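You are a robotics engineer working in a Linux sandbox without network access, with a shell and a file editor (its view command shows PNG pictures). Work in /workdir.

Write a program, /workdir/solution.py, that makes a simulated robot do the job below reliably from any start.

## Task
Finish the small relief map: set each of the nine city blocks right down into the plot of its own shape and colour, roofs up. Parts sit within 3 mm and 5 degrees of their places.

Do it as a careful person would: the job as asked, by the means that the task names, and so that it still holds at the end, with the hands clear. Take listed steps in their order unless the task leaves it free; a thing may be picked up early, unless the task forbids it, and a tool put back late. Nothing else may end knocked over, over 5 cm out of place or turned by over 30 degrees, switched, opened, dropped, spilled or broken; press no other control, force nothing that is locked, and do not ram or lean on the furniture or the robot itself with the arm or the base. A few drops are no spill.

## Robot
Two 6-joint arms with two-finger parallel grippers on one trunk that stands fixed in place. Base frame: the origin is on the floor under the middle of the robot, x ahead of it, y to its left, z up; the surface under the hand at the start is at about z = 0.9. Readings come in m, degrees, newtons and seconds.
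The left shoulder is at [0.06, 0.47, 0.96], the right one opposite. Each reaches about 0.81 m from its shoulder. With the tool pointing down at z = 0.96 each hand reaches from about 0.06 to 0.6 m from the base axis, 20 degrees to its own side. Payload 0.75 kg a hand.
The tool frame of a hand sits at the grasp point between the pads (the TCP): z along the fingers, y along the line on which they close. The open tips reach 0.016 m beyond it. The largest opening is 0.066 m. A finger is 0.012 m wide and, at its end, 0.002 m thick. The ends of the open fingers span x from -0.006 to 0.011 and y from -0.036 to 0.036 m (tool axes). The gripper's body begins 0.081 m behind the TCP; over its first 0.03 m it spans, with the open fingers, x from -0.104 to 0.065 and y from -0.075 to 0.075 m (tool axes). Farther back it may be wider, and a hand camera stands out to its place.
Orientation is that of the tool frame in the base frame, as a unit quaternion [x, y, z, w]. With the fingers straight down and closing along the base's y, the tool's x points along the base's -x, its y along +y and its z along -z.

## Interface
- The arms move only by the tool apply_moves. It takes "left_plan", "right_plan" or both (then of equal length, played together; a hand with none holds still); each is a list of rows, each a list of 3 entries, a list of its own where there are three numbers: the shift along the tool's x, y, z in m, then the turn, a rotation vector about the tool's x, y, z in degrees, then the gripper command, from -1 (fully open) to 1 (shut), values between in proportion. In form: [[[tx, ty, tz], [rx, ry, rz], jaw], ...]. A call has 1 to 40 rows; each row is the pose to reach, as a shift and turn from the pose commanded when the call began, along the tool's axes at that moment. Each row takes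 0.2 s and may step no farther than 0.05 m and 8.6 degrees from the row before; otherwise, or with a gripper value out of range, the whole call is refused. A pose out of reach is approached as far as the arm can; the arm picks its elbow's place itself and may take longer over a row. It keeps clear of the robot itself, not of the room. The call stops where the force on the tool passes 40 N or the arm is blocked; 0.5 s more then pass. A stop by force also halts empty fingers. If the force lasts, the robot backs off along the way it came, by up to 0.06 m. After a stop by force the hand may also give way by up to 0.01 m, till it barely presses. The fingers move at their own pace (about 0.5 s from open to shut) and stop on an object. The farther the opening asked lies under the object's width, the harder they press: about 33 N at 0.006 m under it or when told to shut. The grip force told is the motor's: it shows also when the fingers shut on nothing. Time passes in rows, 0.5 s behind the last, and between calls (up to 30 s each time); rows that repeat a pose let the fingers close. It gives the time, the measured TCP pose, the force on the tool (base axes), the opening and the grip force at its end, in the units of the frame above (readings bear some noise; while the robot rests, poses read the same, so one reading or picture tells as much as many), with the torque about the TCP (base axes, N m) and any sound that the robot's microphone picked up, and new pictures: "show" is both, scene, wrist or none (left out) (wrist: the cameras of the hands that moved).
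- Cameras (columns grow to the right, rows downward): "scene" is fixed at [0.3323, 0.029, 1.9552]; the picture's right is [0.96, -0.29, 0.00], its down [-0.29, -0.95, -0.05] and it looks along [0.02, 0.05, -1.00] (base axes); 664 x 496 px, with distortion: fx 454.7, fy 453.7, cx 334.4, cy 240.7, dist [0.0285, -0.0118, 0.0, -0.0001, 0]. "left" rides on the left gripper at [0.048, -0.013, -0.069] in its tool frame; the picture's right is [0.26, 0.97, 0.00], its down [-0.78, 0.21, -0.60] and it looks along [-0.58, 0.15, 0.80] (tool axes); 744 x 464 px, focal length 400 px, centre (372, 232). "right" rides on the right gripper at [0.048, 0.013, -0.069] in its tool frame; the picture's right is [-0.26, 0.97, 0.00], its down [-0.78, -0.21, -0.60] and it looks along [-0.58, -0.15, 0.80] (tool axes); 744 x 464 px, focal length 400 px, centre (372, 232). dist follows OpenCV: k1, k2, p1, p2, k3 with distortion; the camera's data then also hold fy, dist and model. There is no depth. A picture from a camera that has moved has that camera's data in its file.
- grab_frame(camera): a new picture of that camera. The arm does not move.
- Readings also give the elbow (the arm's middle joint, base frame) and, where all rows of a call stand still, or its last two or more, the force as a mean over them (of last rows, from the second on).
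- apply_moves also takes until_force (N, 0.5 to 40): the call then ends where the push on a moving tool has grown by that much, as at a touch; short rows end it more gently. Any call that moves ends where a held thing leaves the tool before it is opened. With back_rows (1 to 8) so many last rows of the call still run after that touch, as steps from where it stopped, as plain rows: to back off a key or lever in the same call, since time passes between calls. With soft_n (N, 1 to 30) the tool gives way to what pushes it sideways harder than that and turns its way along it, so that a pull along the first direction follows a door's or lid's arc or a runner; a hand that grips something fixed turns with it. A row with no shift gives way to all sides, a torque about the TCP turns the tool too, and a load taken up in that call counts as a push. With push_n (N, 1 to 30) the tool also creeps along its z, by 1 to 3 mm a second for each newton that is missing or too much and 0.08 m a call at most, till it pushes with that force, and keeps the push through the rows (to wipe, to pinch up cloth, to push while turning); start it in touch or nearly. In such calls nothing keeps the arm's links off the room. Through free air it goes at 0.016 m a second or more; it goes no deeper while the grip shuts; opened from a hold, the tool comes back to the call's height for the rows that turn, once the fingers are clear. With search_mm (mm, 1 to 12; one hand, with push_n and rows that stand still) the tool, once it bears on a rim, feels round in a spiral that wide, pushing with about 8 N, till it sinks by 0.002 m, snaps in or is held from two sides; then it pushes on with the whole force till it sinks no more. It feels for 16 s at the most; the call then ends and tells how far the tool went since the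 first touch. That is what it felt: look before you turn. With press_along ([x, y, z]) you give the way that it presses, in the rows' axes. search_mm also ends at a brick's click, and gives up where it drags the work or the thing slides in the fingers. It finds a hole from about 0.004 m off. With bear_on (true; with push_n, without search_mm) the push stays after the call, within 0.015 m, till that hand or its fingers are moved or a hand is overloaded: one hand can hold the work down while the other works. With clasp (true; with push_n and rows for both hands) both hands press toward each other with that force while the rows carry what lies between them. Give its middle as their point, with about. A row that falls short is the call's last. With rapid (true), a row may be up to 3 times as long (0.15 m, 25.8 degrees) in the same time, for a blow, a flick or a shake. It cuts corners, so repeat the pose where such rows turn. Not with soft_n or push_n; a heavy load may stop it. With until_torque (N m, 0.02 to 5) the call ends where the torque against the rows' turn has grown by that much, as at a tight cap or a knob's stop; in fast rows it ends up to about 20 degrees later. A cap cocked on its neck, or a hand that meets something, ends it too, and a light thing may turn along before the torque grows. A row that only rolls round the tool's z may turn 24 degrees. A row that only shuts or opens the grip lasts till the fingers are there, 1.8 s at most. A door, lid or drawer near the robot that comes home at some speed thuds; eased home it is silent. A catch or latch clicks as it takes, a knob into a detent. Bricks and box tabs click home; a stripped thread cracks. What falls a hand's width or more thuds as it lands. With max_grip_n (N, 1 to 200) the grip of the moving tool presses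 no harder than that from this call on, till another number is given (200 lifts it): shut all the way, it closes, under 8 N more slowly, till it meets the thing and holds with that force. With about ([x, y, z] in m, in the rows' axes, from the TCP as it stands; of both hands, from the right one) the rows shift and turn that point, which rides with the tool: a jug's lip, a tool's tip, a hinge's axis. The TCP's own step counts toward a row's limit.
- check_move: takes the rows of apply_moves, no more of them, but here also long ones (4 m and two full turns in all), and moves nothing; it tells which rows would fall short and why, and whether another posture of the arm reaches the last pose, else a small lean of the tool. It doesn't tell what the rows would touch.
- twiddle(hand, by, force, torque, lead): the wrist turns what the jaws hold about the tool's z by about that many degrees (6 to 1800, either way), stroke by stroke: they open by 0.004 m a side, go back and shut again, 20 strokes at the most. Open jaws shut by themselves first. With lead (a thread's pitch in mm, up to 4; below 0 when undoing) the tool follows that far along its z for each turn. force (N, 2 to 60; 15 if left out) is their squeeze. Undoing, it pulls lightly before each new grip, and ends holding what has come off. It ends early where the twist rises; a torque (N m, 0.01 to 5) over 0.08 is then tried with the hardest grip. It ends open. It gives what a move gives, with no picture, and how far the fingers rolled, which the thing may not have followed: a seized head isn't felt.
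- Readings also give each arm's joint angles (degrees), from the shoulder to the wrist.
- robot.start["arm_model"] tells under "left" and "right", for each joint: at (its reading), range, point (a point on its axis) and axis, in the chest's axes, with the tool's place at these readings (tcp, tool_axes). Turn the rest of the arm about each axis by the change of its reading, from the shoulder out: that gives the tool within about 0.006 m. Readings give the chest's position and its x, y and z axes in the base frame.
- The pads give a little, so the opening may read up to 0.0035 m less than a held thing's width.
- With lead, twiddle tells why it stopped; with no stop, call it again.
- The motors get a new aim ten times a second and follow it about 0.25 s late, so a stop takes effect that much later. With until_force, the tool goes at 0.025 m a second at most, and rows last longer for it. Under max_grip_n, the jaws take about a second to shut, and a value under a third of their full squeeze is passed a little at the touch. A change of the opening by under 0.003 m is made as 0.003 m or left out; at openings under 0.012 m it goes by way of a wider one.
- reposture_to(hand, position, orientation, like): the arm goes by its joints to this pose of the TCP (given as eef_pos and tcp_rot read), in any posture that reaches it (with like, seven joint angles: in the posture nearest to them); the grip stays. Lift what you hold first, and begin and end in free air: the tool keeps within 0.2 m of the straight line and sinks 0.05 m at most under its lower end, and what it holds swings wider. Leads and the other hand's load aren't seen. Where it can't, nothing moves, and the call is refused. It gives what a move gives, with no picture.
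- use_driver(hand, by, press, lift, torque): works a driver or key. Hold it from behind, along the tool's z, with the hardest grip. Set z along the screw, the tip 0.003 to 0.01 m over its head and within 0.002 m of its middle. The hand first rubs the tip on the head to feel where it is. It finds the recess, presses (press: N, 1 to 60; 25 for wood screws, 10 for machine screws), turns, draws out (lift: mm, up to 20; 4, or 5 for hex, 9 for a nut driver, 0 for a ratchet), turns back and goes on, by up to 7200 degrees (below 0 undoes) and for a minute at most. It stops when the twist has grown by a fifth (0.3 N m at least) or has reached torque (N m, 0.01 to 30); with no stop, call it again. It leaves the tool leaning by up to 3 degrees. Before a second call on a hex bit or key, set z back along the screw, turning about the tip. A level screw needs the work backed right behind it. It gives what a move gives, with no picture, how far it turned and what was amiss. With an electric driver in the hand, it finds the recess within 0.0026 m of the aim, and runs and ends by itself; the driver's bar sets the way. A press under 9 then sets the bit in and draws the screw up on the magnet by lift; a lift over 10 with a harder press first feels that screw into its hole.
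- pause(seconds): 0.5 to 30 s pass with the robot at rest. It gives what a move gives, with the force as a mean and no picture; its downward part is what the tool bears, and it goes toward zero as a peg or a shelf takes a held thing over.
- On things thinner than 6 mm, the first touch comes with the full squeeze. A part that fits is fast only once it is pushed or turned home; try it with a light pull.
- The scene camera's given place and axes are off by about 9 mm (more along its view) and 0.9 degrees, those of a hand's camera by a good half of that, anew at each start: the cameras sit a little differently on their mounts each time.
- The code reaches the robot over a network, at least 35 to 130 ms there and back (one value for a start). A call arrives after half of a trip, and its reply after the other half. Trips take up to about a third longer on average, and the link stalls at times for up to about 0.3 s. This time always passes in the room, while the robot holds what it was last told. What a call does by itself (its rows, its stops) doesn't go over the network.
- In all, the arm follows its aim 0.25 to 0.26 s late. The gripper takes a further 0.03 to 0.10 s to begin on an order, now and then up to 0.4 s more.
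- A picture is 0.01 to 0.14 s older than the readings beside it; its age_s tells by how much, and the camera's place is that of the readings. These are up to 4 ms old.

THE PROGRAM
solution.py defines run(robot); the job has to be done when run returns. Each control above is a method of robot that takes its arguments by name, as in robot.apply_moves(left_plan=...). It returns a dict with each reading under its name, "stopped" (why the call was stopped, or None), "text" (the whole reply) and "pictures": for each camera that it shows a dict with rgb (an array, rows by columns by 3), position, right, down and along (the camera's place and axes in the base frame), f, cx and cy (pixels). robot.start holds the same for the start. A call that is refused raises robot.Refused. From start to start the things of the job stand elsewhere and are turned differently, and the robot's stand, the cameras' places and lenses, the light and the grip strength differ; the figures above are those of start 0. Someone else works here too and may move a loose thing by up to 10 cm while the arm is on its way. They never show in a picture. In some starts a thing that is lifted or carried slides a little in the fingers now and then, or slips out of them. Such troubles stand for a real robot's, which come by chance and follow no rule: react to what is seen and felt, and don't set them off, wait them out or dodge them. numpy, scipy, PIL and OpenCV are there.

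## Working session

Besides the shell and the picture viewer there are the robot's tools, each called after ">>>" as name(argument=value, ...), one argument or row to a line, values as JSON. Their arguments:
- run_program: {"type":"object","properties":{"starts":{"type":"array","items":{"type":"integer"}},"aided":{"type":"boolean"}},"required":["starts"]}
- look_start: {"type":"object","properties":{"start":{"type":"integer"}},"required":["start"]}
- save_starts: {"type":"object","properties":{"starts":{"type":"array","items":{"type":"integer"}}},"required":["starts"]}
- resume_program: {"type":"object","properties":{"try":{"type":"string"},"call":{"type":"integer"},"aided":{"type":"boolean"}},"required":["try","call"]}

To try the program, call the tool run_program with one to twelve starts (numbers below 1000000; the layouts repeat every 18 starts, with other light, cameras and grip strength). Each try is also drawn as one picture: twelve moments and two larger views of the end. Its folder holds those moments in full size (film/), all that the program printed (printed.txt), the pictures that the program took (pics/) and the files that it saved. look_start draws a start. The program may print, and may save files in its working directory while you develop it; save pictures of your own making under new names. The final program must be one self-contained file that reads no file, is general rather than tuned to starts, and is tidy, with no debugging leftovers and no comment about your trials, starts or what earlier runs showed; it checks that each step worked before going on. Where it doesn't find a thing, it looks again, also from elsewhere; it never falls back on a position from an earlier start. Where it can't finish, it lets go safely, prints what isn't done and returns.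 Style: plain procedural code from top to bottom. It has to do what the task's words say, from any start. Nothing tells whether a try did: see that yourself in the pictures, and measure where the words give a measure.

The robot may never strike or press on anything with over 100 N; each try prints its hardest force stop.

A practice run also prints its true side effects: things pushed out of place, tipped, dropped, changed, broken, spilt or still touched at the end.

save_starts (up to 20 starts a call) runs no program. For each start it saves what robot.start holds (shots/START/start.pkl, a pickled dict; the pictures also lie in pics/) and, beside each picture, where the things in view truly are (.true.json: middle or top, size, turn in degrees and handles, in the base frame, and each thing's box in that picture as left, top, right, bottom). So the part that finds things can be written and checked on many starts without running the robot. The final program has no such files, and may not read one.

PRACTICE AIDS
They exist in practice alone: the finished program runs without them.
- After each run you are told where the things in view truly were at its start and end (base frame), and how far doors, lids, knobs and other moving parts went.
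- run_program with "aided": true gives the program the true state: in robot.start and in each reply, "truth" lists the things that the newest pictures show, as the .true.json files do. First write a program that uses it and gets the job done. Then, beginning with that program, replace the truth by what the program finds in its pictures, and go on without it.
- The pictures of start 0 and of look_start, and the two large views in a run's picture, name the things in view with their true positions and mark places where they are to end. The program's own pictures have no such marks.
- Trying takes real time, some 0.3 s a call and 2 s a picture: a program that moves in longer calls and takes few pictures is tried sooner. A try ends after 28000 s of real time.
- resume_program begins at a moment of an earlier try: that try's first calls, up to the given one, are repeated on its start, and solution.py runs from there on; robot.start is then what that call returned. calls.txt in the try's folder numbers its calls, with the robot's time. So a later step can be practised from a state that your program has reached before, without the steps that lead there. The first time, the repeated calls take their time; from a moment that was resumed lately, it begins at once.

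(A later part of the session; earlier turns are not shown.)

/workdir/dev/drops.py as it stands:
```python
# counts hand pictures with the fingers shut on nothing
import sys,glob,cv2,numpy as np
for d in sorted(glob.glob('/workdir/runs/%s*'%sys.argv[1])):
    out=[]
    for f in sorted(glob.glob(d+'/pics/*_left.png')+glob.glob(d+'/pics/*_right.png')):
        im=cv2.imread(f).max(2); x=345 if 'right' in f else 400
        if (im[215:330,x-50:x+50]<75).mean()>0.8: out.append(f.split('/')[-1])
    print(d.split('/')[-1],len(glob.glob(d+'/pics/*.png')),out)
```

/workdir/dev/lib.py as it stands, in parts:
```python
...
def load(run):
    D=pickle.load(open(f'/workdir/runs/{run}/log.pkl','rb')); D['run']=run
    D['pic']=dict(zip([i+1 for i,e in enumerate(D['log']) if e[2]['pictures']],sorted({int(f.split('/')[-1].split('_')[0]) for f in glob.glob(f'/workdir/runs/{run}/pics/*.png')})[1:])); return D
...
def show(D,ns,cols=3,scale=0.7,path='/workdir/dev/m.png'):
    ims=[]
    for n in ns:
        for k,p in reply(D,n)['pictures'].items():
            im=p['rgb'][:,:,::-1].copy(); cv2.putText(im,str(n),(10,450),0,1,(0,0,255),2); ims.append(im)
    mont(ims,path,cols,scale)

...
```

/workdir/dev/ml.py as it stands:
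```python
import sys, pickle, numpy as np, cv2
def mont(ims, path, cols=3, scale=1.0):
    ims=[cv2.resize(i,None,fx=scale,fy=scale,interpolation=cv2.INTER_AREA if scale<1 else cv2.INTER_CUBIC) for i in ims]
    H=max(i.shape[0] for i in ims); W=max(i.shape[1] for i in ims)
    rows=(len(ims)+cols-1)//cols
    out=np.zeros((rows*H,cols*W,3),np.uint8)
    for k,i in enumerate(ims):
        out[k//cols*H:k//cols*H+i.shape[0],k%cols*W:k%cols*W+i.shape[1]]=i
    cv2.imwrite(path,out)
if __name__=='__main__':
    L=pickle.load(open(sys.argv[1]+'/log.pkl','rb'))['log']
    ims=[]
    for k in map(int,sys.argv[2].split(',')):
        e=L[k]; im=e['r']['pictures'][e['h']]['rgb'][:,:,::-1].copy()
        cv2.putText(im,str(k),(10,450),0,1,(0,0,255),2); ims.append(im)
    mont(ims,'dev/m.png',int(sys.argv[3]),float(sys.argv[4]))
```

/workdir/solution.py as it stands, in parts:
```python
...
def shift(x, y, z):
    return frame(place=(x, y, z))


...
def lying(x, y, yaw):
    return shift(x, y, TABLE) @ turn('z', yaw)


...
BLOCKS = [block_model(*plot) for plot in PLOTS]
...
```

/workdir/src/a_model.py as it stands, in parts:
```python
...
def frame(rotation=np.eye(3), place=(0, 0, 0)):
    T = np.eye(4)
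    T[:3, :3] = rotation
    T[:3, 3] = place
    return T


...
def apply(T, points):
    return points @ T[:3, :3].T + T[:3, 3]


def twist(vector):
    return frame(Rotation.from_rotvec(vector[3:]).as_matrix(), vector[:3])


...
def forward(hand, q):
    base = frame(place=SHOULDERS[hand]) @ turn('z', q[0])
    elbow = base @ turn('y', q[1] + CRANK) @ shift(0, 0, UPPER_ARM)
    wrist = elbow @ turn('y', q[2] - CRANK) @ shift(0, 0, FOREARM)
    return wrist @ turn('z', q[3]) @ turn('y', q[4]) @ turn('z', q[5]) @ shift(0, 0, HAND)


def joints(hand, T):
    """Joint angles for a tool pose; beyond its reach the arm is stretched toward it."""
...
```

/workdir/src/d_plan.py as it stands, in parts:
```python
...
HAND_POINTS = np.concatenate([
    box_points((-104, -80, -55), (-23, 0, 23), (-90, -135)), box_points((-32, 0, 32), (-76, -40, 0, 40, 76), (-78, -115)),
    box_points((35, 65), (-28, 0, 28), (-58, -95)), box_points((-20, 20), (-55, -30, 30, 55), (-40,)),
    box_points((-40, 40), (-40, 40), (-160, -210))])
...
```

View /workdir/runs/023_start303/pics/231_left.png

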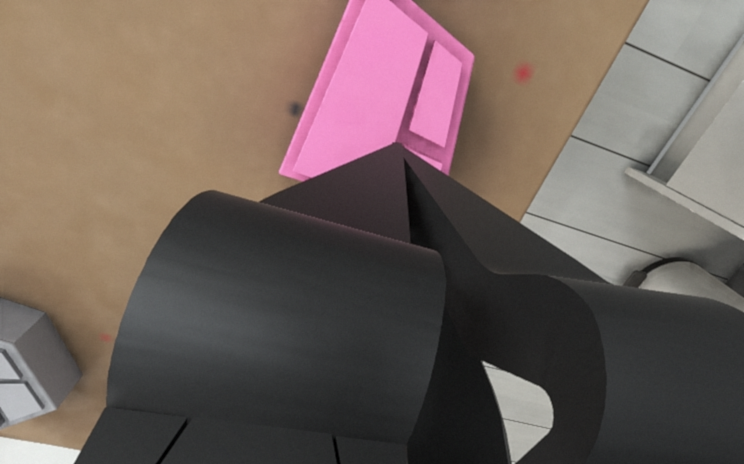

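```bash
cd /workdir && cat > dev/t2.py <<'E'
exec(open('/workdir/dev/lib.py').read())
D=load('024_start40')
for n in range(344,352):
    name,kw,r=D['log'][n-1]
    if name!='apply_moves': print(n,name); continue
    h='right' if 'right_plan' in kw else 'left'
    p=kw.get(h+'_plan')
    print(n,h,len(p),r[h+'_eef_pos'],r[h+'_ft_force'],r[h+'_torque'],r[h+'_width'],r[h+'_joint angles'],str(r['stopped'])[:30])
print(D['log'][345][2]['text'][-700:])
r0=D['log'][344][2]; T0=frame(Rotation.from_quat(r0['right_tcp_rot']).as_matrix(),r0['right_eef_pos'])
off=D['views'][347]['offsets']; print('offsets',off)
for i,row in enumerate(D['log'][345][1]['right_plan']):
    T=T0@twist(np.r_[row[0],np.radians(row[1])]); q=joints('right',T); Tt=forward('right',q+off); P=apply(Tt,HAND_POINTS)
    print(i+1,Tt[:3,3]*1000,q.round(0),'low',P[P[:,2].argmin()]*1000)
print({k:v[:3,3] for k,v in D['views'][347]['world']['loose'].items()})
show(D,[344,347,349,351],2,0.9)
E
python dev/t2.py; grep -n "FAULT\|=== block" runs/024_start40/notes.txt | cut -c1-100
```

```text
344 right 1 [0.3835, -0.1697, 1.0018] [-0.4, 0.8, -4.9] [0.1, -0.08, 0.1] 0.0389 [41.7, 9.7, 0.0, 89.5, 2.7, 70.5, 130.2] None
345 right 40 [0.5614, -0.2637, 0.99] [-18.3, -9.6, -5.8] [0.17, -0.11, -0.06] 0.066 [28.0, 42.2, 0.0, 40.2, -15.7, 98.3, -42.1] None
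346 right 13 [0.6037, -0.2814, 0.959] [-11.7, -5.1, -2.6] [-0.11, 0.02, -0.06] 0.066 [29.3, 59.0, 0.0, 18.2, -31.9, 105.0, -89.7] stopped in row 13 (right hand)
347 right 1 [0.6045, -0.2816, 0.9578] [14.7, 9.8, 1.2] [-0.11, 0.09, 0.06] 0.066 [29.3, 57.9, 0.0, 20.7, -31.8, 103.5, -88.6] None
348 right 25 [0.2051, -0.5032, 1.1459] [3.4, -0.8, 4.3] [-0.08, -0.12, 0.08] 0.066 [-13.4, -39.4, 0.0, 106.8, 0.4, 108.0, -11.2] None
349 grab_frame
350 right 21 [0.6151, -0.2922, 0.9719] [-4.0, -2.4, 0.5] [0.06, -0.06, -0.01] 0.066 [22.1, 39.4, 0.0, 49.3, -12.9, 78.3, -88.8] None
351 right 1 [0.6145, -0.2924, 0.9715] [-8.2, -4.3, -0.1] [0.05, -0.08, 0.04] 0.066 [22.1, 39.4, 0.0, 49.3, -12.9, 78.5, -88.8] None
t_elbow: [-0.0759, 0.432, 1.231]
right_eef_pos: [0.6037, -0.2814, 0.959]
right_tcp_rot: [0.795, -0.545, 0.221, 0.149]
right_ft_force: [-11.7, -5.1, -2.6]
right_torque: [-0.11, 0.02, -0.06]
right_width: 0.066
right_finger_force: 0.0
right_joint angles: [29.3, 59.0, 0.0, 18.2, -31.9, 105.0, -89.7]
right_elbow: [0.311, -0.3292, 1.064]
right joints allow a turn about the tool's z of: [260.0, -80.0]
chest position: [-0.0, -0.0001, 0.9599]
chest axes: [[1.0, 0.0, 0.0], [0.0, 1.0, 0.0], [0.0, 0.0, 1.0]]
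stops so far: 1, the hardest at 40 N
stopped in row 13 (right hand): the force on the tool passed its limit at 40 N (the readings are from after the stop); the commanded pose is now the measured one
offsets [-0.64  0.06 -0.3   1.04  3.23 -1.95]
1 [ 559.29 -271.84  989.71] [ 28.  44.  37. -17.  99. -47.] low [ 510.32 -227.49 1015.4 ]
2 [ 565.47 -273.25  989.02] [ 28.  46.  34. -19. 100. -51.] low [ 513.72 -231.65 1013.84]
3 [ 571.25 -274.74  988.27] [ 28.  47.  31. -20. 101. -56.] low [ 517.01 -236.   1012.38]
4 [ 576.63 -276.32  987.47] [ 28.  49.  28. -22. 102. -60.] low [ 520.17 -240.52 1011.03]
5 [ 581.58 -277.98  986.61] [ 28.  51.  25. -24. 103. -65.] low [ 523.18 -245.16 1009.79]
6 [ 586.11 -279.72  985.69] [ 29.  53.  22. -25. 104. -70.] low [ 526.04 -249.91 1008.68]
7 [ 590.18 -281.52  985.21] [ 29.  56.  17. -27. 106. -75.] low [ 528.71 -254.73 1008.2 ]
8 [ 592.91 -283.71  984.79] [ 29.  58.  14. -29. 107. -79.] low [ 530.29 -259.9  1007.97]
9 [ 595.56 -285.82  984.36] [ 29.  59.  12. -30. 108. -84.] low [ 531.98 -265.02 1007.82]
10 [ 596.17 -288.94  980.2 ] [ 29.  58.  16. -31. 106. -87.] low [ 532.24 -270.78 1004.86]
11 [ 599.06 -290.69  983.51] [ 29.  60.  12. -33. 107. -91.] low [ 637.27 -236.24 1008.01]
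12 [ 599.53 -288.    969.91] [ 29.  58.  17. -32. 104. -89.] low [ 638.3  -233.79  994.06]
13 [ 599.53 -288.    969.91] [ 29.  58.  17. -32. 104. -89.] low [ 638.3  -233.79  994.06]
{6: array([ 0.62, -0.31,  0.9 ]), 2: array([ 0.52, -0.32,  0.92])}
23:[29] === block 8 right True 0.0 [0.17 0.  ] seated []
33:[41] FAULT dropboard
46:[49] === block 8 right True 0.1 [-0.  0.] seated []
72:[77] === block 2 right True 0.0 [0.17 0.  ] seated [8]
77:[85] FAULT toss
112:[99] === block 4 right True 0.0 [0.17 0.  ] seated [8]
142:[129] === block 0 right True 0.2 [0.34 0.  ] seated [4, 8]
172:[164] === block 7 left True 0.7 [0.47 0.  ] seated [0, 4, 8]
182:[175] FAULT perch
186:[181] === block 3 left True 1.8 [0.57 0.  ] seated [0, 4, 7, 8]
212:[211] === block 1 right True 3.1 [-0.17  0.  ] seated [0, 3, 4, 7, 8]
246:[261] === block 5 left False 4.0 [0.17 0.  ] seated [0, 1, 3, 4, 7, 8]
255:[279] === block 5 right True 0.0 [0.17 0.  ] seated [0, 1, 3, 4, 7, 8]
265:[291] FAULT dropboard
272:[300] === block 5 right True 0.4 [0.17 0.  ] seated [0, 1, 3, 4, 7, 8]
302:[344] === block 6 right True 10.0 [0.47 0.  ] seated [0, 1, 3, 4, 5, 7, 8]
307:[349] === block 6 right False 10.2 [ 0.17 -0.2 ] seated [0, 1, 3, 4, 5, 7, 8]
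316:[366] === block 6 right True 0.0 [0.17 0.  ] seated [0, 1, 3, 4, 5, 7, 8]
342:[394] === block 2 right False 20.8 [-0.64  0.  ] seated [0, 1, 3, 4, 5, 6, 7, 8]
353:[417] === block 2 right True 0.0 [0.17 0.  ] seated [0, 1, 3, 4, 5, 6, 7, 8]
363:[429] FAULT dropboard
368:[437] === block 2 right True 0.0 [0.17 0.  ] seated [0, 1, 3, 4, 5, 6, 7, 8]
```

View /workdir/dev/m.png

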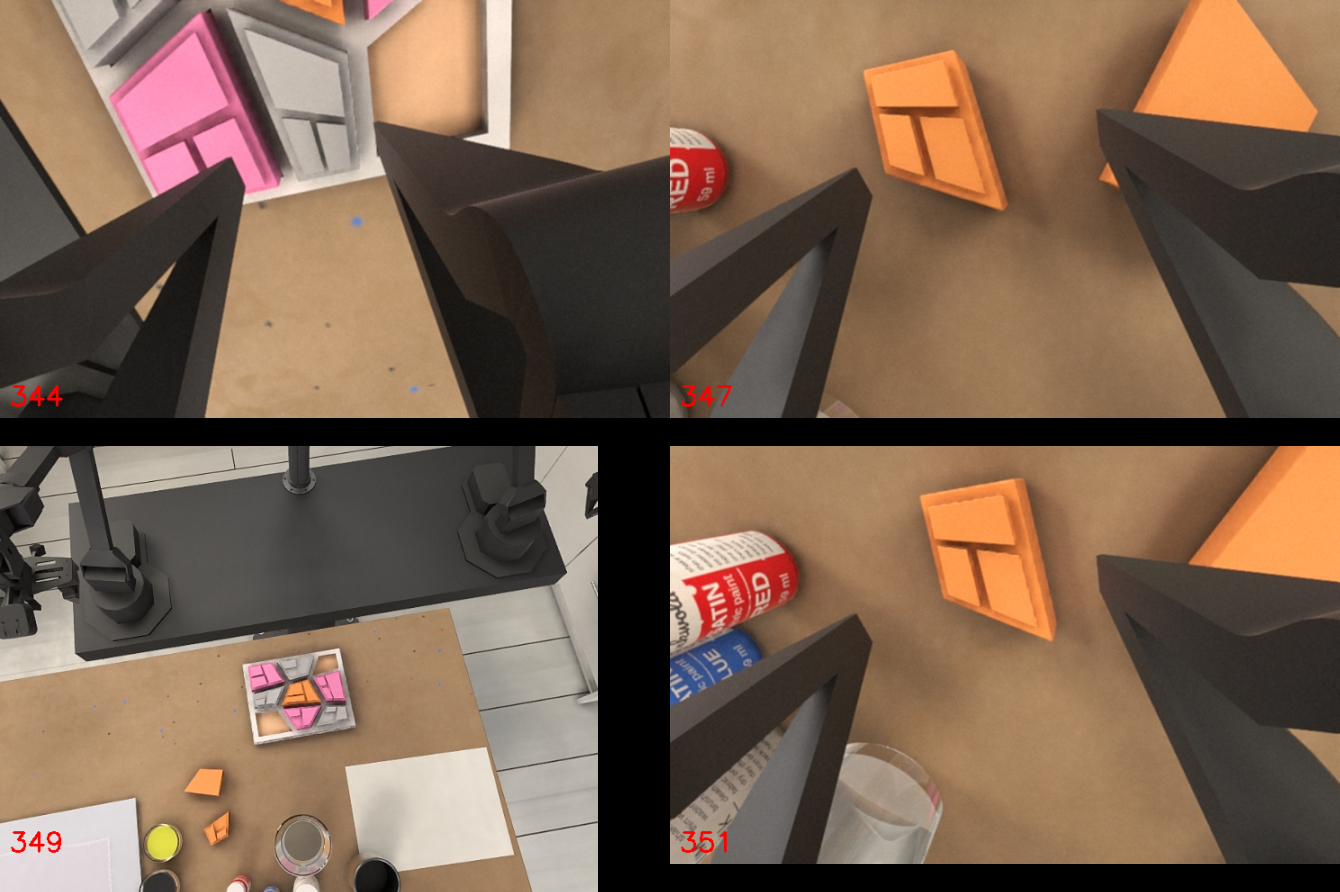

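>>> run_program(
  starts=[312,313,314,315,316,317,1318,2319,3320,4321,5322,6323],
)

```text
start 312: the program ran to its end; ended at 904 s after 454 calls; force stops 0; side effects: none; picture: runs/025_start312/film.png
truly, at the start (base frame, m): small map board middle [0.418, -0.056, 0.909], turned -102.0 degrees; orange city block middle [0.572, -0.3, 0.912], turned 79.0 degrees; grey city block middle [0.504, 0.129, 0.913], turned 120.0 degrees; pink city block middle [0.363, -0.241, 0.912], turned -175.0 degrees; pink city block middle [0.371, 0.238, 0.912], turned 85.0 degrees; orange city block middle [0.384, -0.382, 0.912], turned -31.0 degrees; grey city block middle [0.499, 0.241, 0.913], turned 124.0 degrees; grey city block middle [0.485, -0.32, 0.912], turned 85.0 degrees; pink city block middle [0.371, 0.115, 0.913], turned 168.0 degrees; orange city block middle [0.611, -0.189, 0.912], turned 19.0 degrees; test sheet middle [0.71, 0.16, 0.9], its own corners [[0.61, 0.312, 0.9], [0.6, 0.015, 0.9], [0.81, 0.008, 0.9], [0.82, 0.305, 0.902]], 100% lying open
truly, at the end (base frame, m): small map board middle [0.416, -0.055, 0.909], turned -102.0 degrees; orange city block middle [0.375, 0.021, 0.924], turned -102.0 degrees; grey city block middle [0.366, -0.036, 0.925], turned -102.0 degrees; pink city block middle [0.356, -0.103, 0.924], turned -102.0 degrees; pink city block middle [0.43, 0.008, 0.924], turned -102.0 degrees; orange city block middle [0.417, -0.052, 0.924], turned -102.0 degrees; grey city block middle [0.403, -0.114, 0.925], turned -102.0 degrees; grey city block middle [0.483, -0.009, 0.924], turned -102.0 degrees; pink city block middle [0.467, -0.064, 0.925], turned -102.0 degrees; orange city block middle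 [0.453, -0.124, 0.924], turned -102.0 degrees
All nine blocks sit in their plots.

start 313: the program ran to its end; ended at 715 s after 365 calls; force stops 0; side effects: none; picture: runs/025_start313/film.png
truly, at the start (base frame, m): small map board middle [0.368, -0.145, 0.909], turned -86.0 degrees; orange city block middle [0.575, -0.35, 0.912], turned 118.0 degrees; grey city block middle [0.456, 0.08, 0.913], turned -40.0 degrees; pink city block middle [0.331, -0.319, 0.912], turned -155.0 degrees; pink city block middle [0.339, 0.147, 0.912], turned -64.0 degrees; orange city block middle [0.32, -0.425, 0.912], turned 4.0 degrees; grey city block middle [0.465, 0.177, 0.913], turned 171.0 degrees; grey city block middle [0.418, -0.456, 0.912], turned 59.0 degrees; pink city block middle [0.305, 0.03, 0.913], turned 168.0 degrees; orange city block middle [0.541, -0.259, 0.912], turned -18.0 degrees; test sheet middle [0.66, 0.06, 0.9], its own corners [[0.56, 0.212, 0.9], [0.55, -0.085, 0.9], [0.76, -0.092, 0.9], [0.77, 0.204, 0.902]], 100% lying open; water glass middle [0.674, -0.195, 0.98], turned -90.0 degrees
truly, at the end (base frame, m): small map board middle [0.369, -0.145, 0.909], turned -86.0 degrees; orange city block middle [0.309, -0.083, 0.924], turned -86.0 degrees; grey city block middle [0.315, -0.14, 0.925], turned -86.0 degrees; pink city block middle [0.324, -0.207, 0.924], turned -86.0 degrees; pink city block middle [0.365, -0.079, 0.924], turned -86.0 degrees; orange city block middle [0.369, -0.142, 0.924], turned -86.0 degrees; grey city block middle [0.372, -0.204, 0.925], turned -86.0 degrees; grey city block middle [0.421, -0.082, 0.924], turned -86.0 degrees; pink city block middle [0.42, -0.14, 0.925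], turned -86.0 degrees; orange city block middle [0.423, -0.201, 0.924], turned -86.0 degrees
All nine blocks sit in their plots.

start 314: the program ran to its end; ended at 812 s after 402 calls; force stops 0; side effects: none; picture: runs/025_start314/film.png
truly, at the start (base frame, m): small map board middle [0.406, -0.148, 0.909], turned -94.0 degrees; orange city block middle [0.536, -0.434, 0.912], turned 70.0 degrees; grey city block middle [0.468, 0.062, 0.913], turned 10.0 degrees; pink city block middle [0.293, -0.341, 0.912], turned 11.0 degrees; pink city block middle [0.321, 0.138, 0.912], turned 52.0 degrees; orange city block middle [0.332, -0.432, 0.912], turned -9.0 degrees; grey city block middle [0.453, 0.151, 0.913], turned 42.0 degrees; grey city block middle [0.419, -0.454, 0.912], turned 87.0 degrees; pink city block middle [0.326, 0.042, 0.913], turned 173.0 degrees; orange city block middle [0.446, -0.335, 0.912], turned 24.0 degrees; test sheet middle [0.66, 0.06, 0.9], its own corners [[0.56, 0.212, 0.9], [0.55, -0.085, 0.9], [0.76, -0.092, 0.9], [0.77, 0.204, 0.902]], 100% lying open
truly, at the end (base frame, m): small map board middle [0.402, -0.15, 0.909], turned -94.0 degrees; orange city block middle [0.351, -0.08, 0.924], turned -94.0 degrees; grey city block middle [0.349, -0.138, 0.925], turned -94.0 degrees; pink city block middle [0.349, -0.206, 0.924], turned -94.0 degrees; pink city block middle [0.408, -0.085, 0.924], turned -94.0 degrees; orange city block middle [0.403, -0.147, 0.924], turned -94.0 degrees; grey city block middle [0.397, -0.209, 0.925], turned -94.0 degrees; grey city block middle [0.463, -0.095, 0.924], turned -94.0 degrees; pink city block middle [0.454, -0.151, 0.925], turned -94.0 degrees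; orange city block middle [0.448, -0.213, 0.924], turned -94.0 degrees
All nine blocks sit in their plots.

start 315: the program ran to its end; ended at 981 s after 542 calls; force stops 0; side effects: none; picture: runs/025_start315/film.png
truly, at the start (base frame, m): small map board middle [0.452, 0.038, 0.909], turned -89.0 degrees; orange city block middle [0.647, -0.162, 0.912], turned 71.0 degrees; grey city block middle [0.546, 0.232, 0.913], turned -1.0 degrees; pink city block middle [0.426, -0.136, 0.912], turned -159.0 degrees; pink city block middle [0.416, 0.33, 0.912], turned 84.0 degrees; orange city block middle [0.425, -0.237, 0.912], turned -7.0 degrees; grey city block middle [0.531, 0.318, 0.913], turned 65.0 degrees; grey city block middle [0.522, -0.275, 0.912], turned 67.0 degrees; pink city block middle [0.42, 0.222, 0.913], turned 41.0 degrees; orange city block middle [0.597, -0.065, 0.912], turned -6.0 degrees
truly, at the end (base frame, m): small map board middle [0.456, 0.032, 0.909], turned -90.0 degrees; orange city block middle [0.399, 0.098, 0.924], turned -90.0 degrees; grey city block middle [0.403, 0.039, 0.925], turned -90.0 degrees; pink city block middle [0.408, -0.027, 0.924], turned -90.0 degrees; pink city block middle [0.456, 0.098, 0.924], turned -90.0 degrees; orange city block middle [0.456, 0.035, 0.924], turned -89.0 degrees; grey city block middle [0.456, -0.028, 0.925], turned -89.0 degrees; grey city block middle [0.512, 0.092, 0.924], turned -89.0 degrees; pink city block middle [0.508, 0.035, 0.925], turned -89.0 degrees; orange city block middle [0.507, -0.029, 0.924], turned -90.0 degrees
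All nine blocks sit in their plots.

start 316: the program ran to its end; ended at 939 s after 496 calls; force stops 0; side effects: none; picture: runs/025_start316/film.png
truly, at the start (base frame, m): small map board middle [0.473, -0.106, 0.909], turned -92.0 degrees; orange city block middle [0.665, -0.301, 0.912], turned 118.0 degrees; grey city block middle [0.495, 0.073, 0.913], turned 63.0 degrees; pink city block middle [0.386, -0.275, 0.912], turned 35.0 degrees; pink city block middle [0.363, 0.186, 0.912], turned 56.0 degrees; orange city block middle [0.37, -0.418, 0.912], turned 3.0 degrees; grey city block middle [0.529, 0.184, 0.913], turned -126.0 degrees; grey city block middle [0.454, -0.376, 0.912], turned 86.0 degrees; pink city block middle [0.365, 0.058, 0.913], turned -172.0 degrees; orange city block middle [0.52, -0.291, 0.912], turned -8.0 degrees
truly, at the end (base frame, m): small map board middle [0.455, -0.116, 0.909], turned -89.0 degrees; orange city block middle [0.398, -0.051, 0.924], turned -88.0 degrees; grey city block middle [0.401, -0.11, 0.925], turned -89.0 degrees; pink city block middle [0.407, -0.176, 0.924], turned -89.0 degrees; pink city block middle [0.455, -0.05, 0.924], turned -89.0 degrees; orange city block middle [0.455, -0.113, 0.924], turned -88.0 degrees; grey city block middle [0.455, -0.175, 0.925], turned -89.0 degrees; grey city block middle [0.51, -0.054, 0.924], turned -89.0 degrees; pink city block middle [0.506, -0.113, 0.925], turned -89.0 degrees; orange city block middle [0.506, -0.175, 0.924], turned -89.0 degrees
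All nine blocks sit in their plots.

start 317: the program ran to its end; ended at 610 s after 323 calls; force stops 0; side effects: none; picture: runs/025_start317/film.png
truly, at the start (base frame, m): small map board middle [0.397, -0.045, 0.909], turned 165.0 degrees; orange city block middle [0.522, -0.285, 0.912], turned 90.0 degrees; grey city block middle [0.473, 0.121, 0.913], turned 21.0 degrees; pink city block middle [0.335, -0.219, 0.912], turned -164.0 degrees; pink city block middle [0.335, 0.246, 0.912], turned 92.0 degrees; orange city block middle [0.307, -0.315, 0.912], turned -9.0 degrees; grey city block middle [0.505, 0.22, 0.913], turned 96.0 degrees; grey city block middle [0.413, -0.366, 0.912], turned 95.0 degrees; pink city block middle [0.354, 0.146, 0.913], turned 167.0 degrees; orange city block middle [0.511, -0.21, 0.912], turned -2.0 degrees; test sheet middle [0.66, 0.16, 0.9], its own corners [[0.56, 0.312, 0.9], [0.55, 0.015, 0.9], [0.76, 0.008, 0.9], [0.77, 0.305, 0.902]], 100% lying open; water glass middle [0.674, -0.095, 0.98], turned -90.0 degrees
truly, at the end (base frame, m): small map board middle [0.391, -0.048, 0.909], turned 165.0 degrees; orange city block middle [0.469, -0.012, 0.924], turned 165.0 degrees; grey city block middle [0.412, 0.001, 0.925], turned 165.0 degrees; pink city block middle [0.347, 0.014, 0.924], turned 165.0 degrees; pink city block middle [0.454, -0.066, 0.924], turned 165.0 degrees; orange city block middle [0.394, -0.05, 0.924], turned 166.0 degrees; grey city block middle [0.333, -0.033, 0.925], turned 165.0 degrees; grey city block middle [0.434, -0.118, 0.924], turned 165.0 degrees; pink city block middle [0.38, -0.099, 0.925], turned 165.0 degrees; orange city block middle [0.32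, -0.081, 0.924], turned 165.0 degrees
All nine blocks sit in their plots.

start 1318: the program ran to its end; ended at 737 s after 351 calls; force stops 1, the hardest at 40 N; side effects: none; picture: runs/025_start1318/film.png
truly, at the start (base frame, m): small map board middle [0.39, -0.1, 0.909], turned -90.0 degrees; orange city block middle [0.624, -0.301, 0.912], turned 109.0 degrees; grey city block middle [0.422, 0.076, 0.913], turned 18.0 degrees; pink city block middle [0.328, -0.276, 0.912], turned 14.0 degrees; pink city block middle [0.331, 0.182, 0.912], turned 135.0 degrees; orange city block middle [0.323, -0.382, 0.912], turned 3.0 degrees; grey city block middle [0.437, 0.198, 0.913], turned -111.0 degrees; grey city block middle [0.406, -0.425, 0.912], turned 98.0 degrees; pink city block middle [0.305, 0.073, 0.913], turned 56.0 degrees; orange city block middle [0.526, -0.281, 0.912], turned -21.0 degrees; water glass middle [0.674, -0.145, 0.98], turned -90.0 degrees; test sheet middle [0.66, 0.11, 0.9], its own corners [[0.56, 0.262, 0.9], [0.55, -0.035, 0.9], [0.76, -0.042, 0.9], [0.77, 0.254, 0.902]], 100% lying open
truly, at the end (base frame, m): small map board middle [0.392, -0.099, 0.909], turned -91.0 degrees; orange city block middle [0.337, -0.031, 0.924], turned -91.0 degrees; grey city block middle [0.339, -0.09, 0.925], turned -91.0 degrees; pink city block middle [0.342, -0.157, 0.924], turned -91.0 degrees; pink city block middle [0.394, -0.032, 0.924], turned -91.0 degrees; orange city block middle [0.392, -0.095, 0.924], turned -91.0 degrees; grey city block middle [0.391, -0.158, 0.925], turned -91.0 degrees; grey city block middle [0.449, -0.04, 0.924], turned -91.0 degrees; pink city block middle [0.444,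 -0.098, 0.925], turned -91.0 degrees; orange city block middle [0.441, -0.159, 0.924], turned -91.0 degrees
All nine blocks sit in their plots.

start 2319: the program ran to its end; ended at 782 s after 412 calls; force stops 0; side effects: none; picture: runs/025_start2319/film.png
truly, at the start (base frame, m): small map board middle [0.473, -0.14, 0.909], turned 88.0 degrees; orange city block middle [0.67, -0.325, 0.912], turned 102.0 degrees; grey city block middle [0.578, 0.021, 0.913], turned 18.0 degrees; pink city block middle [0.43, -0.329, 0.912], turned -176.0 degrees; pink city block middle [0.412, 0.151, 0.912], turned 85.0 degrees; orange city block middle [0.417, -0.473, 0.912], turned -10.0 degrees; grey city block middle [0.555, 0.129, 0.913], turned -137.0 degrees; grey city block middle [0.522, -0.465, 0.912], turned 100.0 degrees; pink city block middle [0.404, 0.051, 0.913], turned -166.0 degrees; orange city block middle [0.582, -0.326, 0.912], turned 36.0 degrees
truly, at the end (base frame, m): small map board middle [0.467, -0.14, 0.909], turned 87.0 degrees; orange city block middle [0.519, -0.209, 0.924], turned 87.0 degrees; grey city block middle [0.52, -0.151, 0.925], turned 87.0 degrees; pink city block middle [0.519, -0.083, 0.924], turned 87.0 degrees; pink city block middle [0.463, -0.206, 0.924], turned 87.0 degrees; orange city block middle [0.466, -0.143, 0.924], turned 87.0 degrees; grey city block middle [0.471, -0.08, 0.925], turned 87.0 degrees; grey city block middle [0.408, -0.197, 0.924], turned 87.0 degrees; pink city block middle [0.415, -0.14, 0.925], turned 87.0 degrees; orange city block middle [0.42, -0.078, 0.924], turned 87.0 degrees
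All nine blocks sit in their plots.

start 3320: the program ran to its end; ended at 740 s after 365 calls; force stops 0; side effects: none; picture: runs/025_start3320/film.png
truly, at the start (base frame, m): small map board middle [0.406, -0.148, 0.909], turned -94.0 degrees; orange city block middle [0.536, -0.434, 0.912], turned 70.0 degrees; grey city block middle [0.468, 0.062, 0.913], turned 10.0 degrees; pink city block middle [0.293, -0.341, 0.912], turned 11.0 degrees; pink city block middle [0.321, 0.138, 0.912], turned 52.0 degrees; orange city block middle [0.332, -0.432, 0.912], turned -9.0 degrees; grey city block middle [0.453, 0.151, 0.913], turned 42.0 degrees; grey city block middle [0.419, -0.454, 0.912], turned 87.0 degrees; pink city block middle [0.326, 0.042, 0.913], turned 173.0 degrees; orange city block middle [0.446, -0.335, 0.912], turned 24.0 degrees; test sheet middle [0.66, 0.06, 0.9], its own corners [[0.56, 0.212, 0.9], [0.55, -0.085, 0.9], [0.76, -0.092, 0.9], [0.77, 0.204, 0.902]], 100% lying open; water glass middle [0.674, -0.195, 0.98], turned -90.0 degrees
truly, at the end (base frame, m): small map board middle [0.399, -0.154, 0.909], turned -95.0 degrees; orange city block middle [0.349, -0.083, 0.924], turned -95.0 degrees; grey city block middle [0.347, -0.141, 0.925], turned -95.0 degrees; pink city block middle [0.346, -0.209, 0.924], turned -95.0 degrees; pink city block middle [0.406, -0.088, 0.924], turned -95.0 degrees; orange city block middle [0.401, -0.151, 0.924], turned -95.0 degrees; grey city block middle [0.394, -0.213, 0.925], turned -95.0 degrees; grey city block middle [0.46, -0.099, 0.924], turned -95.0 degrees; pink city block middle [0.452, -0.156, 0.925], turned -95.0 degrees; orange city block middle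 [0.445, -0.217, 0.924], turned -95.0 degrees
All nine blocks sit in their plots.

start 4321: the program ran to its end; ended at 836 s after 415 calls; force stops 0; side effects: none; picture: runs/025_start4321/film.png
truly, at the start (base frame, m): small map board middle [0.447, -0.104, 0.909], turned 10.0 degrees; orange city block middle [0.617, -0.274, 0.912], turned 96.0 degrees; grey city block middle [0.524, 0.078, 0.913], turned -146.0 degrees; pink city block middle [0.388, -0.278, 0.912], turned -152.0 degrees; pink city block middle [0.392, 0.186, 0.912], turned 64.0 degrees; orange city block middle [0.363, -0.418, 0.912], turned -7.0 degrees; grey city block middle [0.522, 0.207, 0.913], turned -19.0 degrees; grey city block middle [0.463, -0.407, 0.912], turned 78.0 degrees; pink city block middle [0.368, 0.044, 0.913], turned -179.0 degrees; orange city block middle [0.51, -0.261, 0.912], turned -16.0 degrees
truly, at the end (base frame, m): small map board middle [0.446, -0.107, 0.909], turned 10.0 degrees; orange city block middle [0.391, -0.173, 0.924], turned 10.0 degrees; grey city block middle [0.447, -0.161, 0.925], turned 10.0 degrees; pink city block middle [0.512, -0.144, 0.924], turned 10.0 degrees; pink city block middle [0.381, -0.118, 0.924], turned 10.0 degrees; orange city block middle [0.442, -0.107, 0.924], turned 10.0 degrees; grey city block middle [0.505, -0.098, 0.925], turned 10.0 degrees; grey city block middle [0.378, -0.062, 0.924], turned 10.0 degrees; pink city block middle [0.434, -0.057, 0.925], turned 10.0 degrees; orange city block middle [0.496, -0.047, 0.924], turned 10.0 degrees
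All nine blocks sit in their plots.

start 5322: the program ran to its end; ended at 890 s after 474 calls; force stops 0; side effects: none; picture: runs/025_start5322/film.png
truly, at the start (base frame, m): small map board middle [0.468, -0.111, 0.909], turned 0.0 degrees; orange city block middle [0.651, -0.32, 0.912], turned 77.0 degrees; grey city block middle [0.528, 0.079, 0.913], turned 5.0 degrees; pink city block middle [0.373, -0.299, 0.912], turned -172.0 degrees; pink city block middle [0.388, 0.204, 0.912], turned 81.0 degrees; orange city block middle [0.38, -0.424, 0.912], turned -11.0 degrees; grey city block middle [0.55, 0.196, 0.913], turned -146.0 degrees; grey city block middle [0.483, -0.404, 0.912], turned 93.0 degrees; pink city block middle [0.424, 0.069, 0.913], turned 169.0 degrees; orange city block middle [0.483, -0.3, 0.912], turned 0.0 degrees
truly, at the end (base frame, m): small map board middle [0.465, -0.119, 0.909], turned -2.0 degrees; orange city block middle [0.396, -0.172, 0.924], turned -2.0 degrees; grey city block middle [0.455, -0.172, 0.925], turned -2.0 degrees; pink city block middle [0.521, -0.169, 0.924], turned -2.0 degrees; pink city block middle [0.399, -0.115, 0.924], turned -2.0 degrees; orange city block middle [0.461, -0.118, 0.924], turned -2.0 degrees; grey city block middle [0.524, -0.122, 0.925], turned -2.0 degrees; grey city block middle [0.408, -0.06, 0.924], turned -2.0 degrees; pink city block middle [0.465, -0.067, 0.925], turned -2.0 degrees; orange city block middle [0.527, -0.072, 0.924], turned -2.0 degrees
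All nine blocks sit in their plots.

start 6323: the program ran to its end; ended at 718 s after 371 calls; force stops 0; side effects: none; picture: runs/025_start6323/film.png
truly, at the start (base frame, m): small map board middle [0.438, -0.046, 0.909], turned -95.0 degrees; orange city block middle [0.591, -0.262, 0.912], turned 124.0 degrees; grey city block middle [0.448, 0.135, 0.913], turned 21.0 degrees; pink city block middle [0.323, -0.219, 0.912], turned -154.0 degrees; pink city block middle [0.356, 0.234, 0.912], turned 101.0 degrees; orange city block middle [0.329, -0.342, 0.912], turned 5.0 degrees; grey city block middle [0.466, 0.255, 0.913], turned 116.0 degrees; grey city block middle [0.424, -0.312, 0.912], turned 69.0 degrees; pink city block middle [0.333, 0.141, 0.913], turned 167.0 degrees; orange city block middle [0.431, -0.209, 0.912], turned 14.0 degrees; yellow paint dish middle [0.631, -0.362, 0.918], turned 70.0 degrees; test sheet middle [0.66, 0.16, 0.9], its own corners [[0.56, 0.312, 0.9], [0.55, 0.015, 0.9], [0.76, 0.008, 0.9], [0.77, 0.305, 0.902]], 100% lying open
truly, at the end (base frame, m): small map board middle [0.436, -0.047, 0.909], turned -95.0 degrees; orange city block middle [0.387, 0.025, 0.924], turned -96.0 degrees; grey city block middle [0.384, -0.033, 0.925], turned -95.0 degrees; pink city block middle [0.382, -0.101, 0.924], turned -95.0 degrees; pink city block middle [0.443, 0.019, 0.924], turned -95.0 degrees; orange city block middle [0.437, -0.043, 0.924], turned -95.0 degrees; grey city block middle [0.43, -0.106, 0.925], turned -95.0 degrees; grey city block middle [0.498, 0.007, 0.924], turned -95.0 degrees; pink city block middle [0.488, -0.05, 0.925], turned -95.0 degrees; orange city block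 middle [0.48, -0.112, 0.924], turned -95.0 degrees
All nine blocks sit in their plots.
```

```bash
cd /workdir; cat > dev/t2.py <<'E'
exec(open('/workdir/dev/lib.py').read())
DATA='''300 468 -106 -1 401 -160 460 -159 526 -155 402 -104 464 -105 527 -107 410 -49 467 -54 529 -57
301 375 -119 5 315 -179 371 -172 438 -162 309 -124 371 -119 434 -114 310 -68 367 -67 430 -63
302 449 -47 -88 392 16 396 -41 403 -109 447 19 450 -44 451 -107 503 14 501 -43 502 -106
303 468 -141 88 520 -210 521 -152 519 -85 464 -207 467 -144 471 -82 409 -199 416 -142 420 -80
304 423 -62 -98 378 11 372 -47 367 -114 433 2 424 -59 415 -121 488 -11 475 -68 465 -129
305 390 -93 -102 351 -16 341 -73 330 -140 405 -28 392 -89 377 -150 458 -47 441 -102 427 -163
306 404 28 -92 351 96 352 36 354 -30 408 93 405 31 402 -32 463 85 457 28 453 -35
307 442 -107 9 384 -172 441 -160 507 -145 377 -115 438 -107 500 -98 374 -60 431 -56 493 -48
308 401 -158 -91 348 -91 349 -150 351 -216 403 -93 403 -156 399 -218 459 -100 454 -158 451 -219
309 412 -137 -174 471 -75 414 -83 348 -95 476 -130 414 -138 352 -143 477 -187 419 -189 358 -194
310 390 -94 -91 335 -27 337 -85 341 -153 392 -28 391 -91 389 -154 447 -35 442 -93 440 -155
311 439 -49 -97 391 23 387 -35 383 -102 448 16 439 -46 431 -108 502 3 490 -54 481 -115
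312 416 -55 -102 375 21 366 -36 356 -103 430 8 417 -52 403 -114 483 -9 467 -64 453 -124
313 369 -145 -86 309 -83 315 -140 324 -207 365 -79 369 -142 372 -204 421 -82 420 -140 423 -201
314 402 -150 -94 351 -80 349 -138 349 -206 408 -85 403 -147 397 -209 463 -95 454 -151 448 -213
315 456 32 -90 399 98 403 39 408 -27 456 98 456 35 456 -28 512 92 508 35 507 -29
316 455 -116 -89 398 -51 401 -110 407 -176 455 -50 455 -113 455 -175 510 -54 506 -113 506 -175
317 391 -48 165 469 -12 412 1 347 14 454 -66 394 -50 333 -33 434 -118 380 -99 320 -81
1318 392 -99 -91 337 -31 339 -90 342 -157 394 -32 392 -95 391 -158 449 -40 444 -98 441 -159
2319 467 -140 87 519 -209 520 -151 519 -83 463 -206 466 -143 471 -80 408 -197 415 -140 420 -78
3320 399 -154 -95 349 -83 347 -141 346 -209 406 -88 401 -151 394 -213 460 -99 452 -156 445 -217
4321 446 -107 10 391 -173 447 -161 512 -144 381 -118 442 -107 505 -98 378 -62 434 -57 496 -47
5322 465 -119 -2 396 -172 455 -172 521 -169 399 -115 461 -118 524 -122 408 -60 465 -67 527 -72
6323 436 -47 -95 387 25 384 -33 382 -101 443 19 437 -43 430 -106 498 7 488 -50 480 -112'''
out=[]
for l in DATA.split('\n'):
    v=list(map(float,l.split())); B=lying(v[1]/1000,v[2]/1000,v[3]); e=[]
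    for i,p in zip((6,7,8,3,4,5,0,1,2),np.reshape(v[4:],(9,2))):
        q=BLOCKS[i]['quad']; c=(B@BLOCKS[i]['seat']@shift(*(q.max(0)+q.min(0))/2,0))[:2,3]*1000; e.append(np.linalg.norm(c-p))
    out.append('%d:%.1f'%(v[0],max(e)))
print('worst mm per start',' '.join(out))
ims=[cv2.imread(d+'/film.png')[600:1000,52:587] for d in sorted(glob.glob('runs/025_*'))]
mont(ims,'dev/m.png',4,0.8)
E
python dev/t2.py; python dev/drops.py 025; cmp solution.py dev/final_v8.py && cmp solution.py runs/025_start312/solution.py && cmp solution.py runs/023_start300/solution.py && echo same; grep -n "note(\|open(\|pickle\|truth\|FAULT" solution.py; grep -n "^import\|^from\|print(" solution.py; ls runs/025_start312/film
```

```text
worst mm per start 300:1.5 301:2.2 302:2.2 303:1.6 304:1.3 305:1.9 306:1.6 307:1.7 308:1.9 309:1.9 310:1.0 311:1.8 312:1.5 313:1.7 314:1.5 315:1.6 316:1.5 317:1.1 1318:1.4 2319:1.1 3320:2.0 4321:1.3 5322:1.5 6323:1.7
025_start1318 89 []
025_start2319 94 []
025_start312 101 []
025_start313 91 []
025_start314 96 []
025_start315 118 []
025_start316 112 []
025_start317 79 []
025_start3320 89 []
025_start4321 98 []
025_start5322 111 []
025_start6323 88 []
same
7:import itertools
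8:import math
10:import cv2
11:import numpy as np
12:from scipy.spatial.transform import Rotation
1554:        print('The board was not found, or not seen well enough.')
1558:    print('Not set: %s.' % ', '.join(left) if left else 'All nine blocks sit in their plots.')
00_0s.png
01_48s.png
02_72s.png
03_123s.png
04_160s.png
05_229s.png
06_289s.png
07_403s.png
08_497s.png
09_685s.png
10_803s.png
11_904s.png
```

View /workdir/dev/m.png

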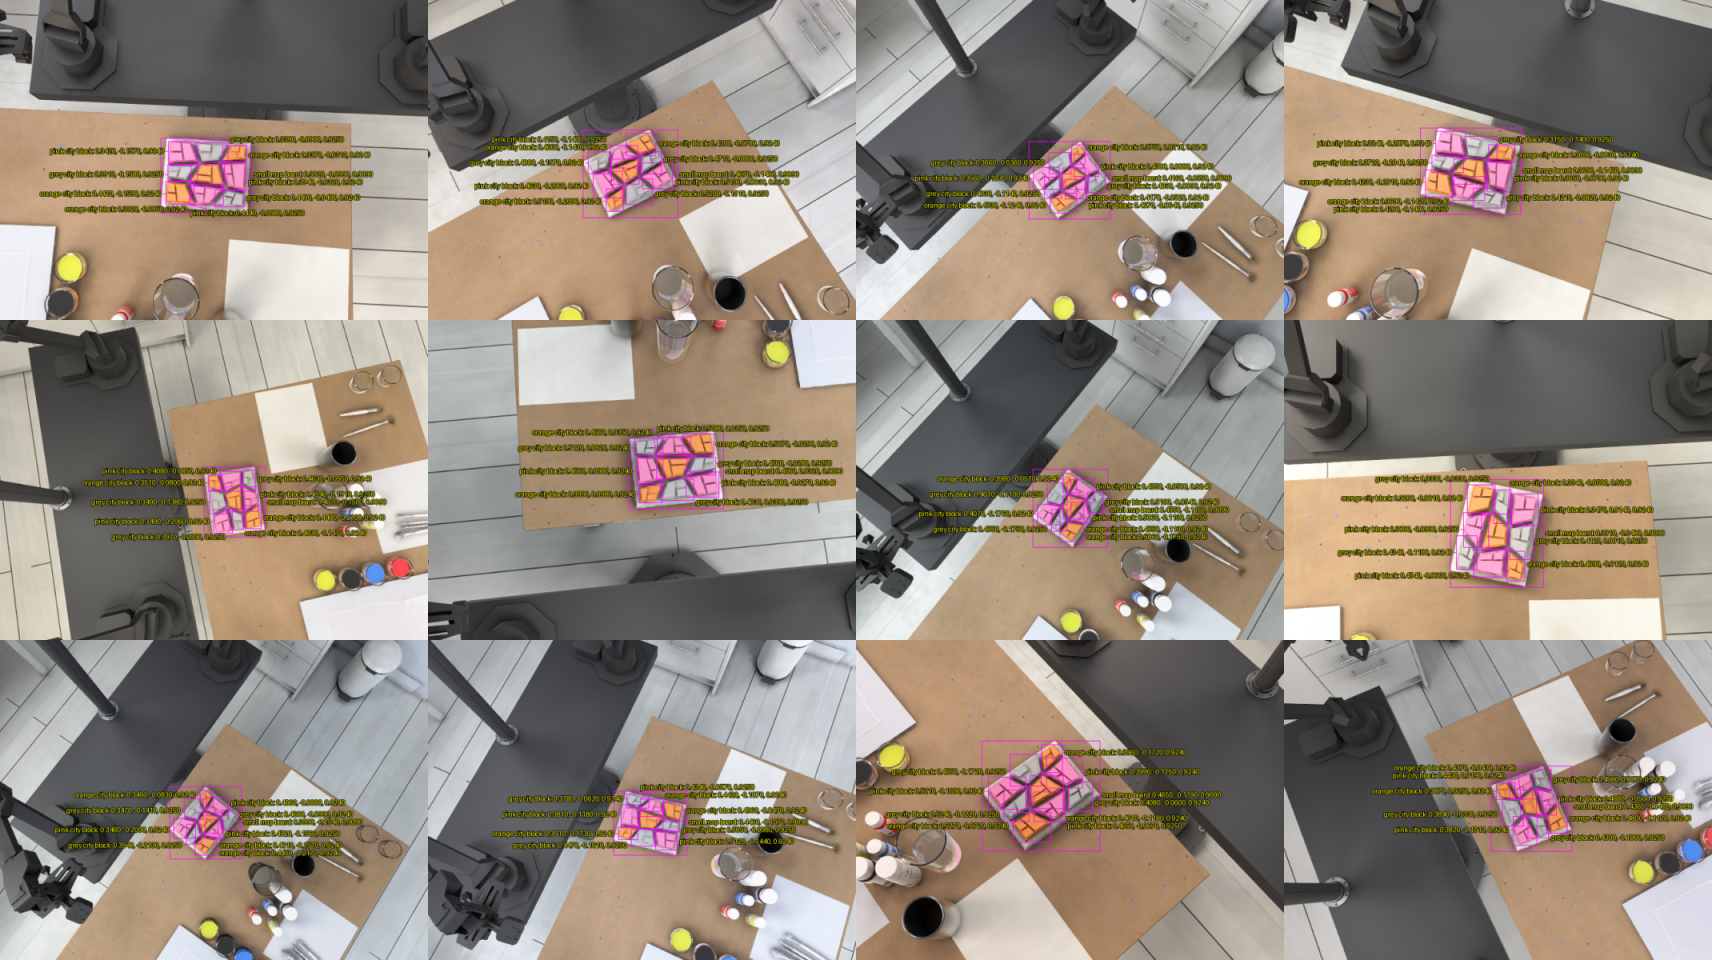

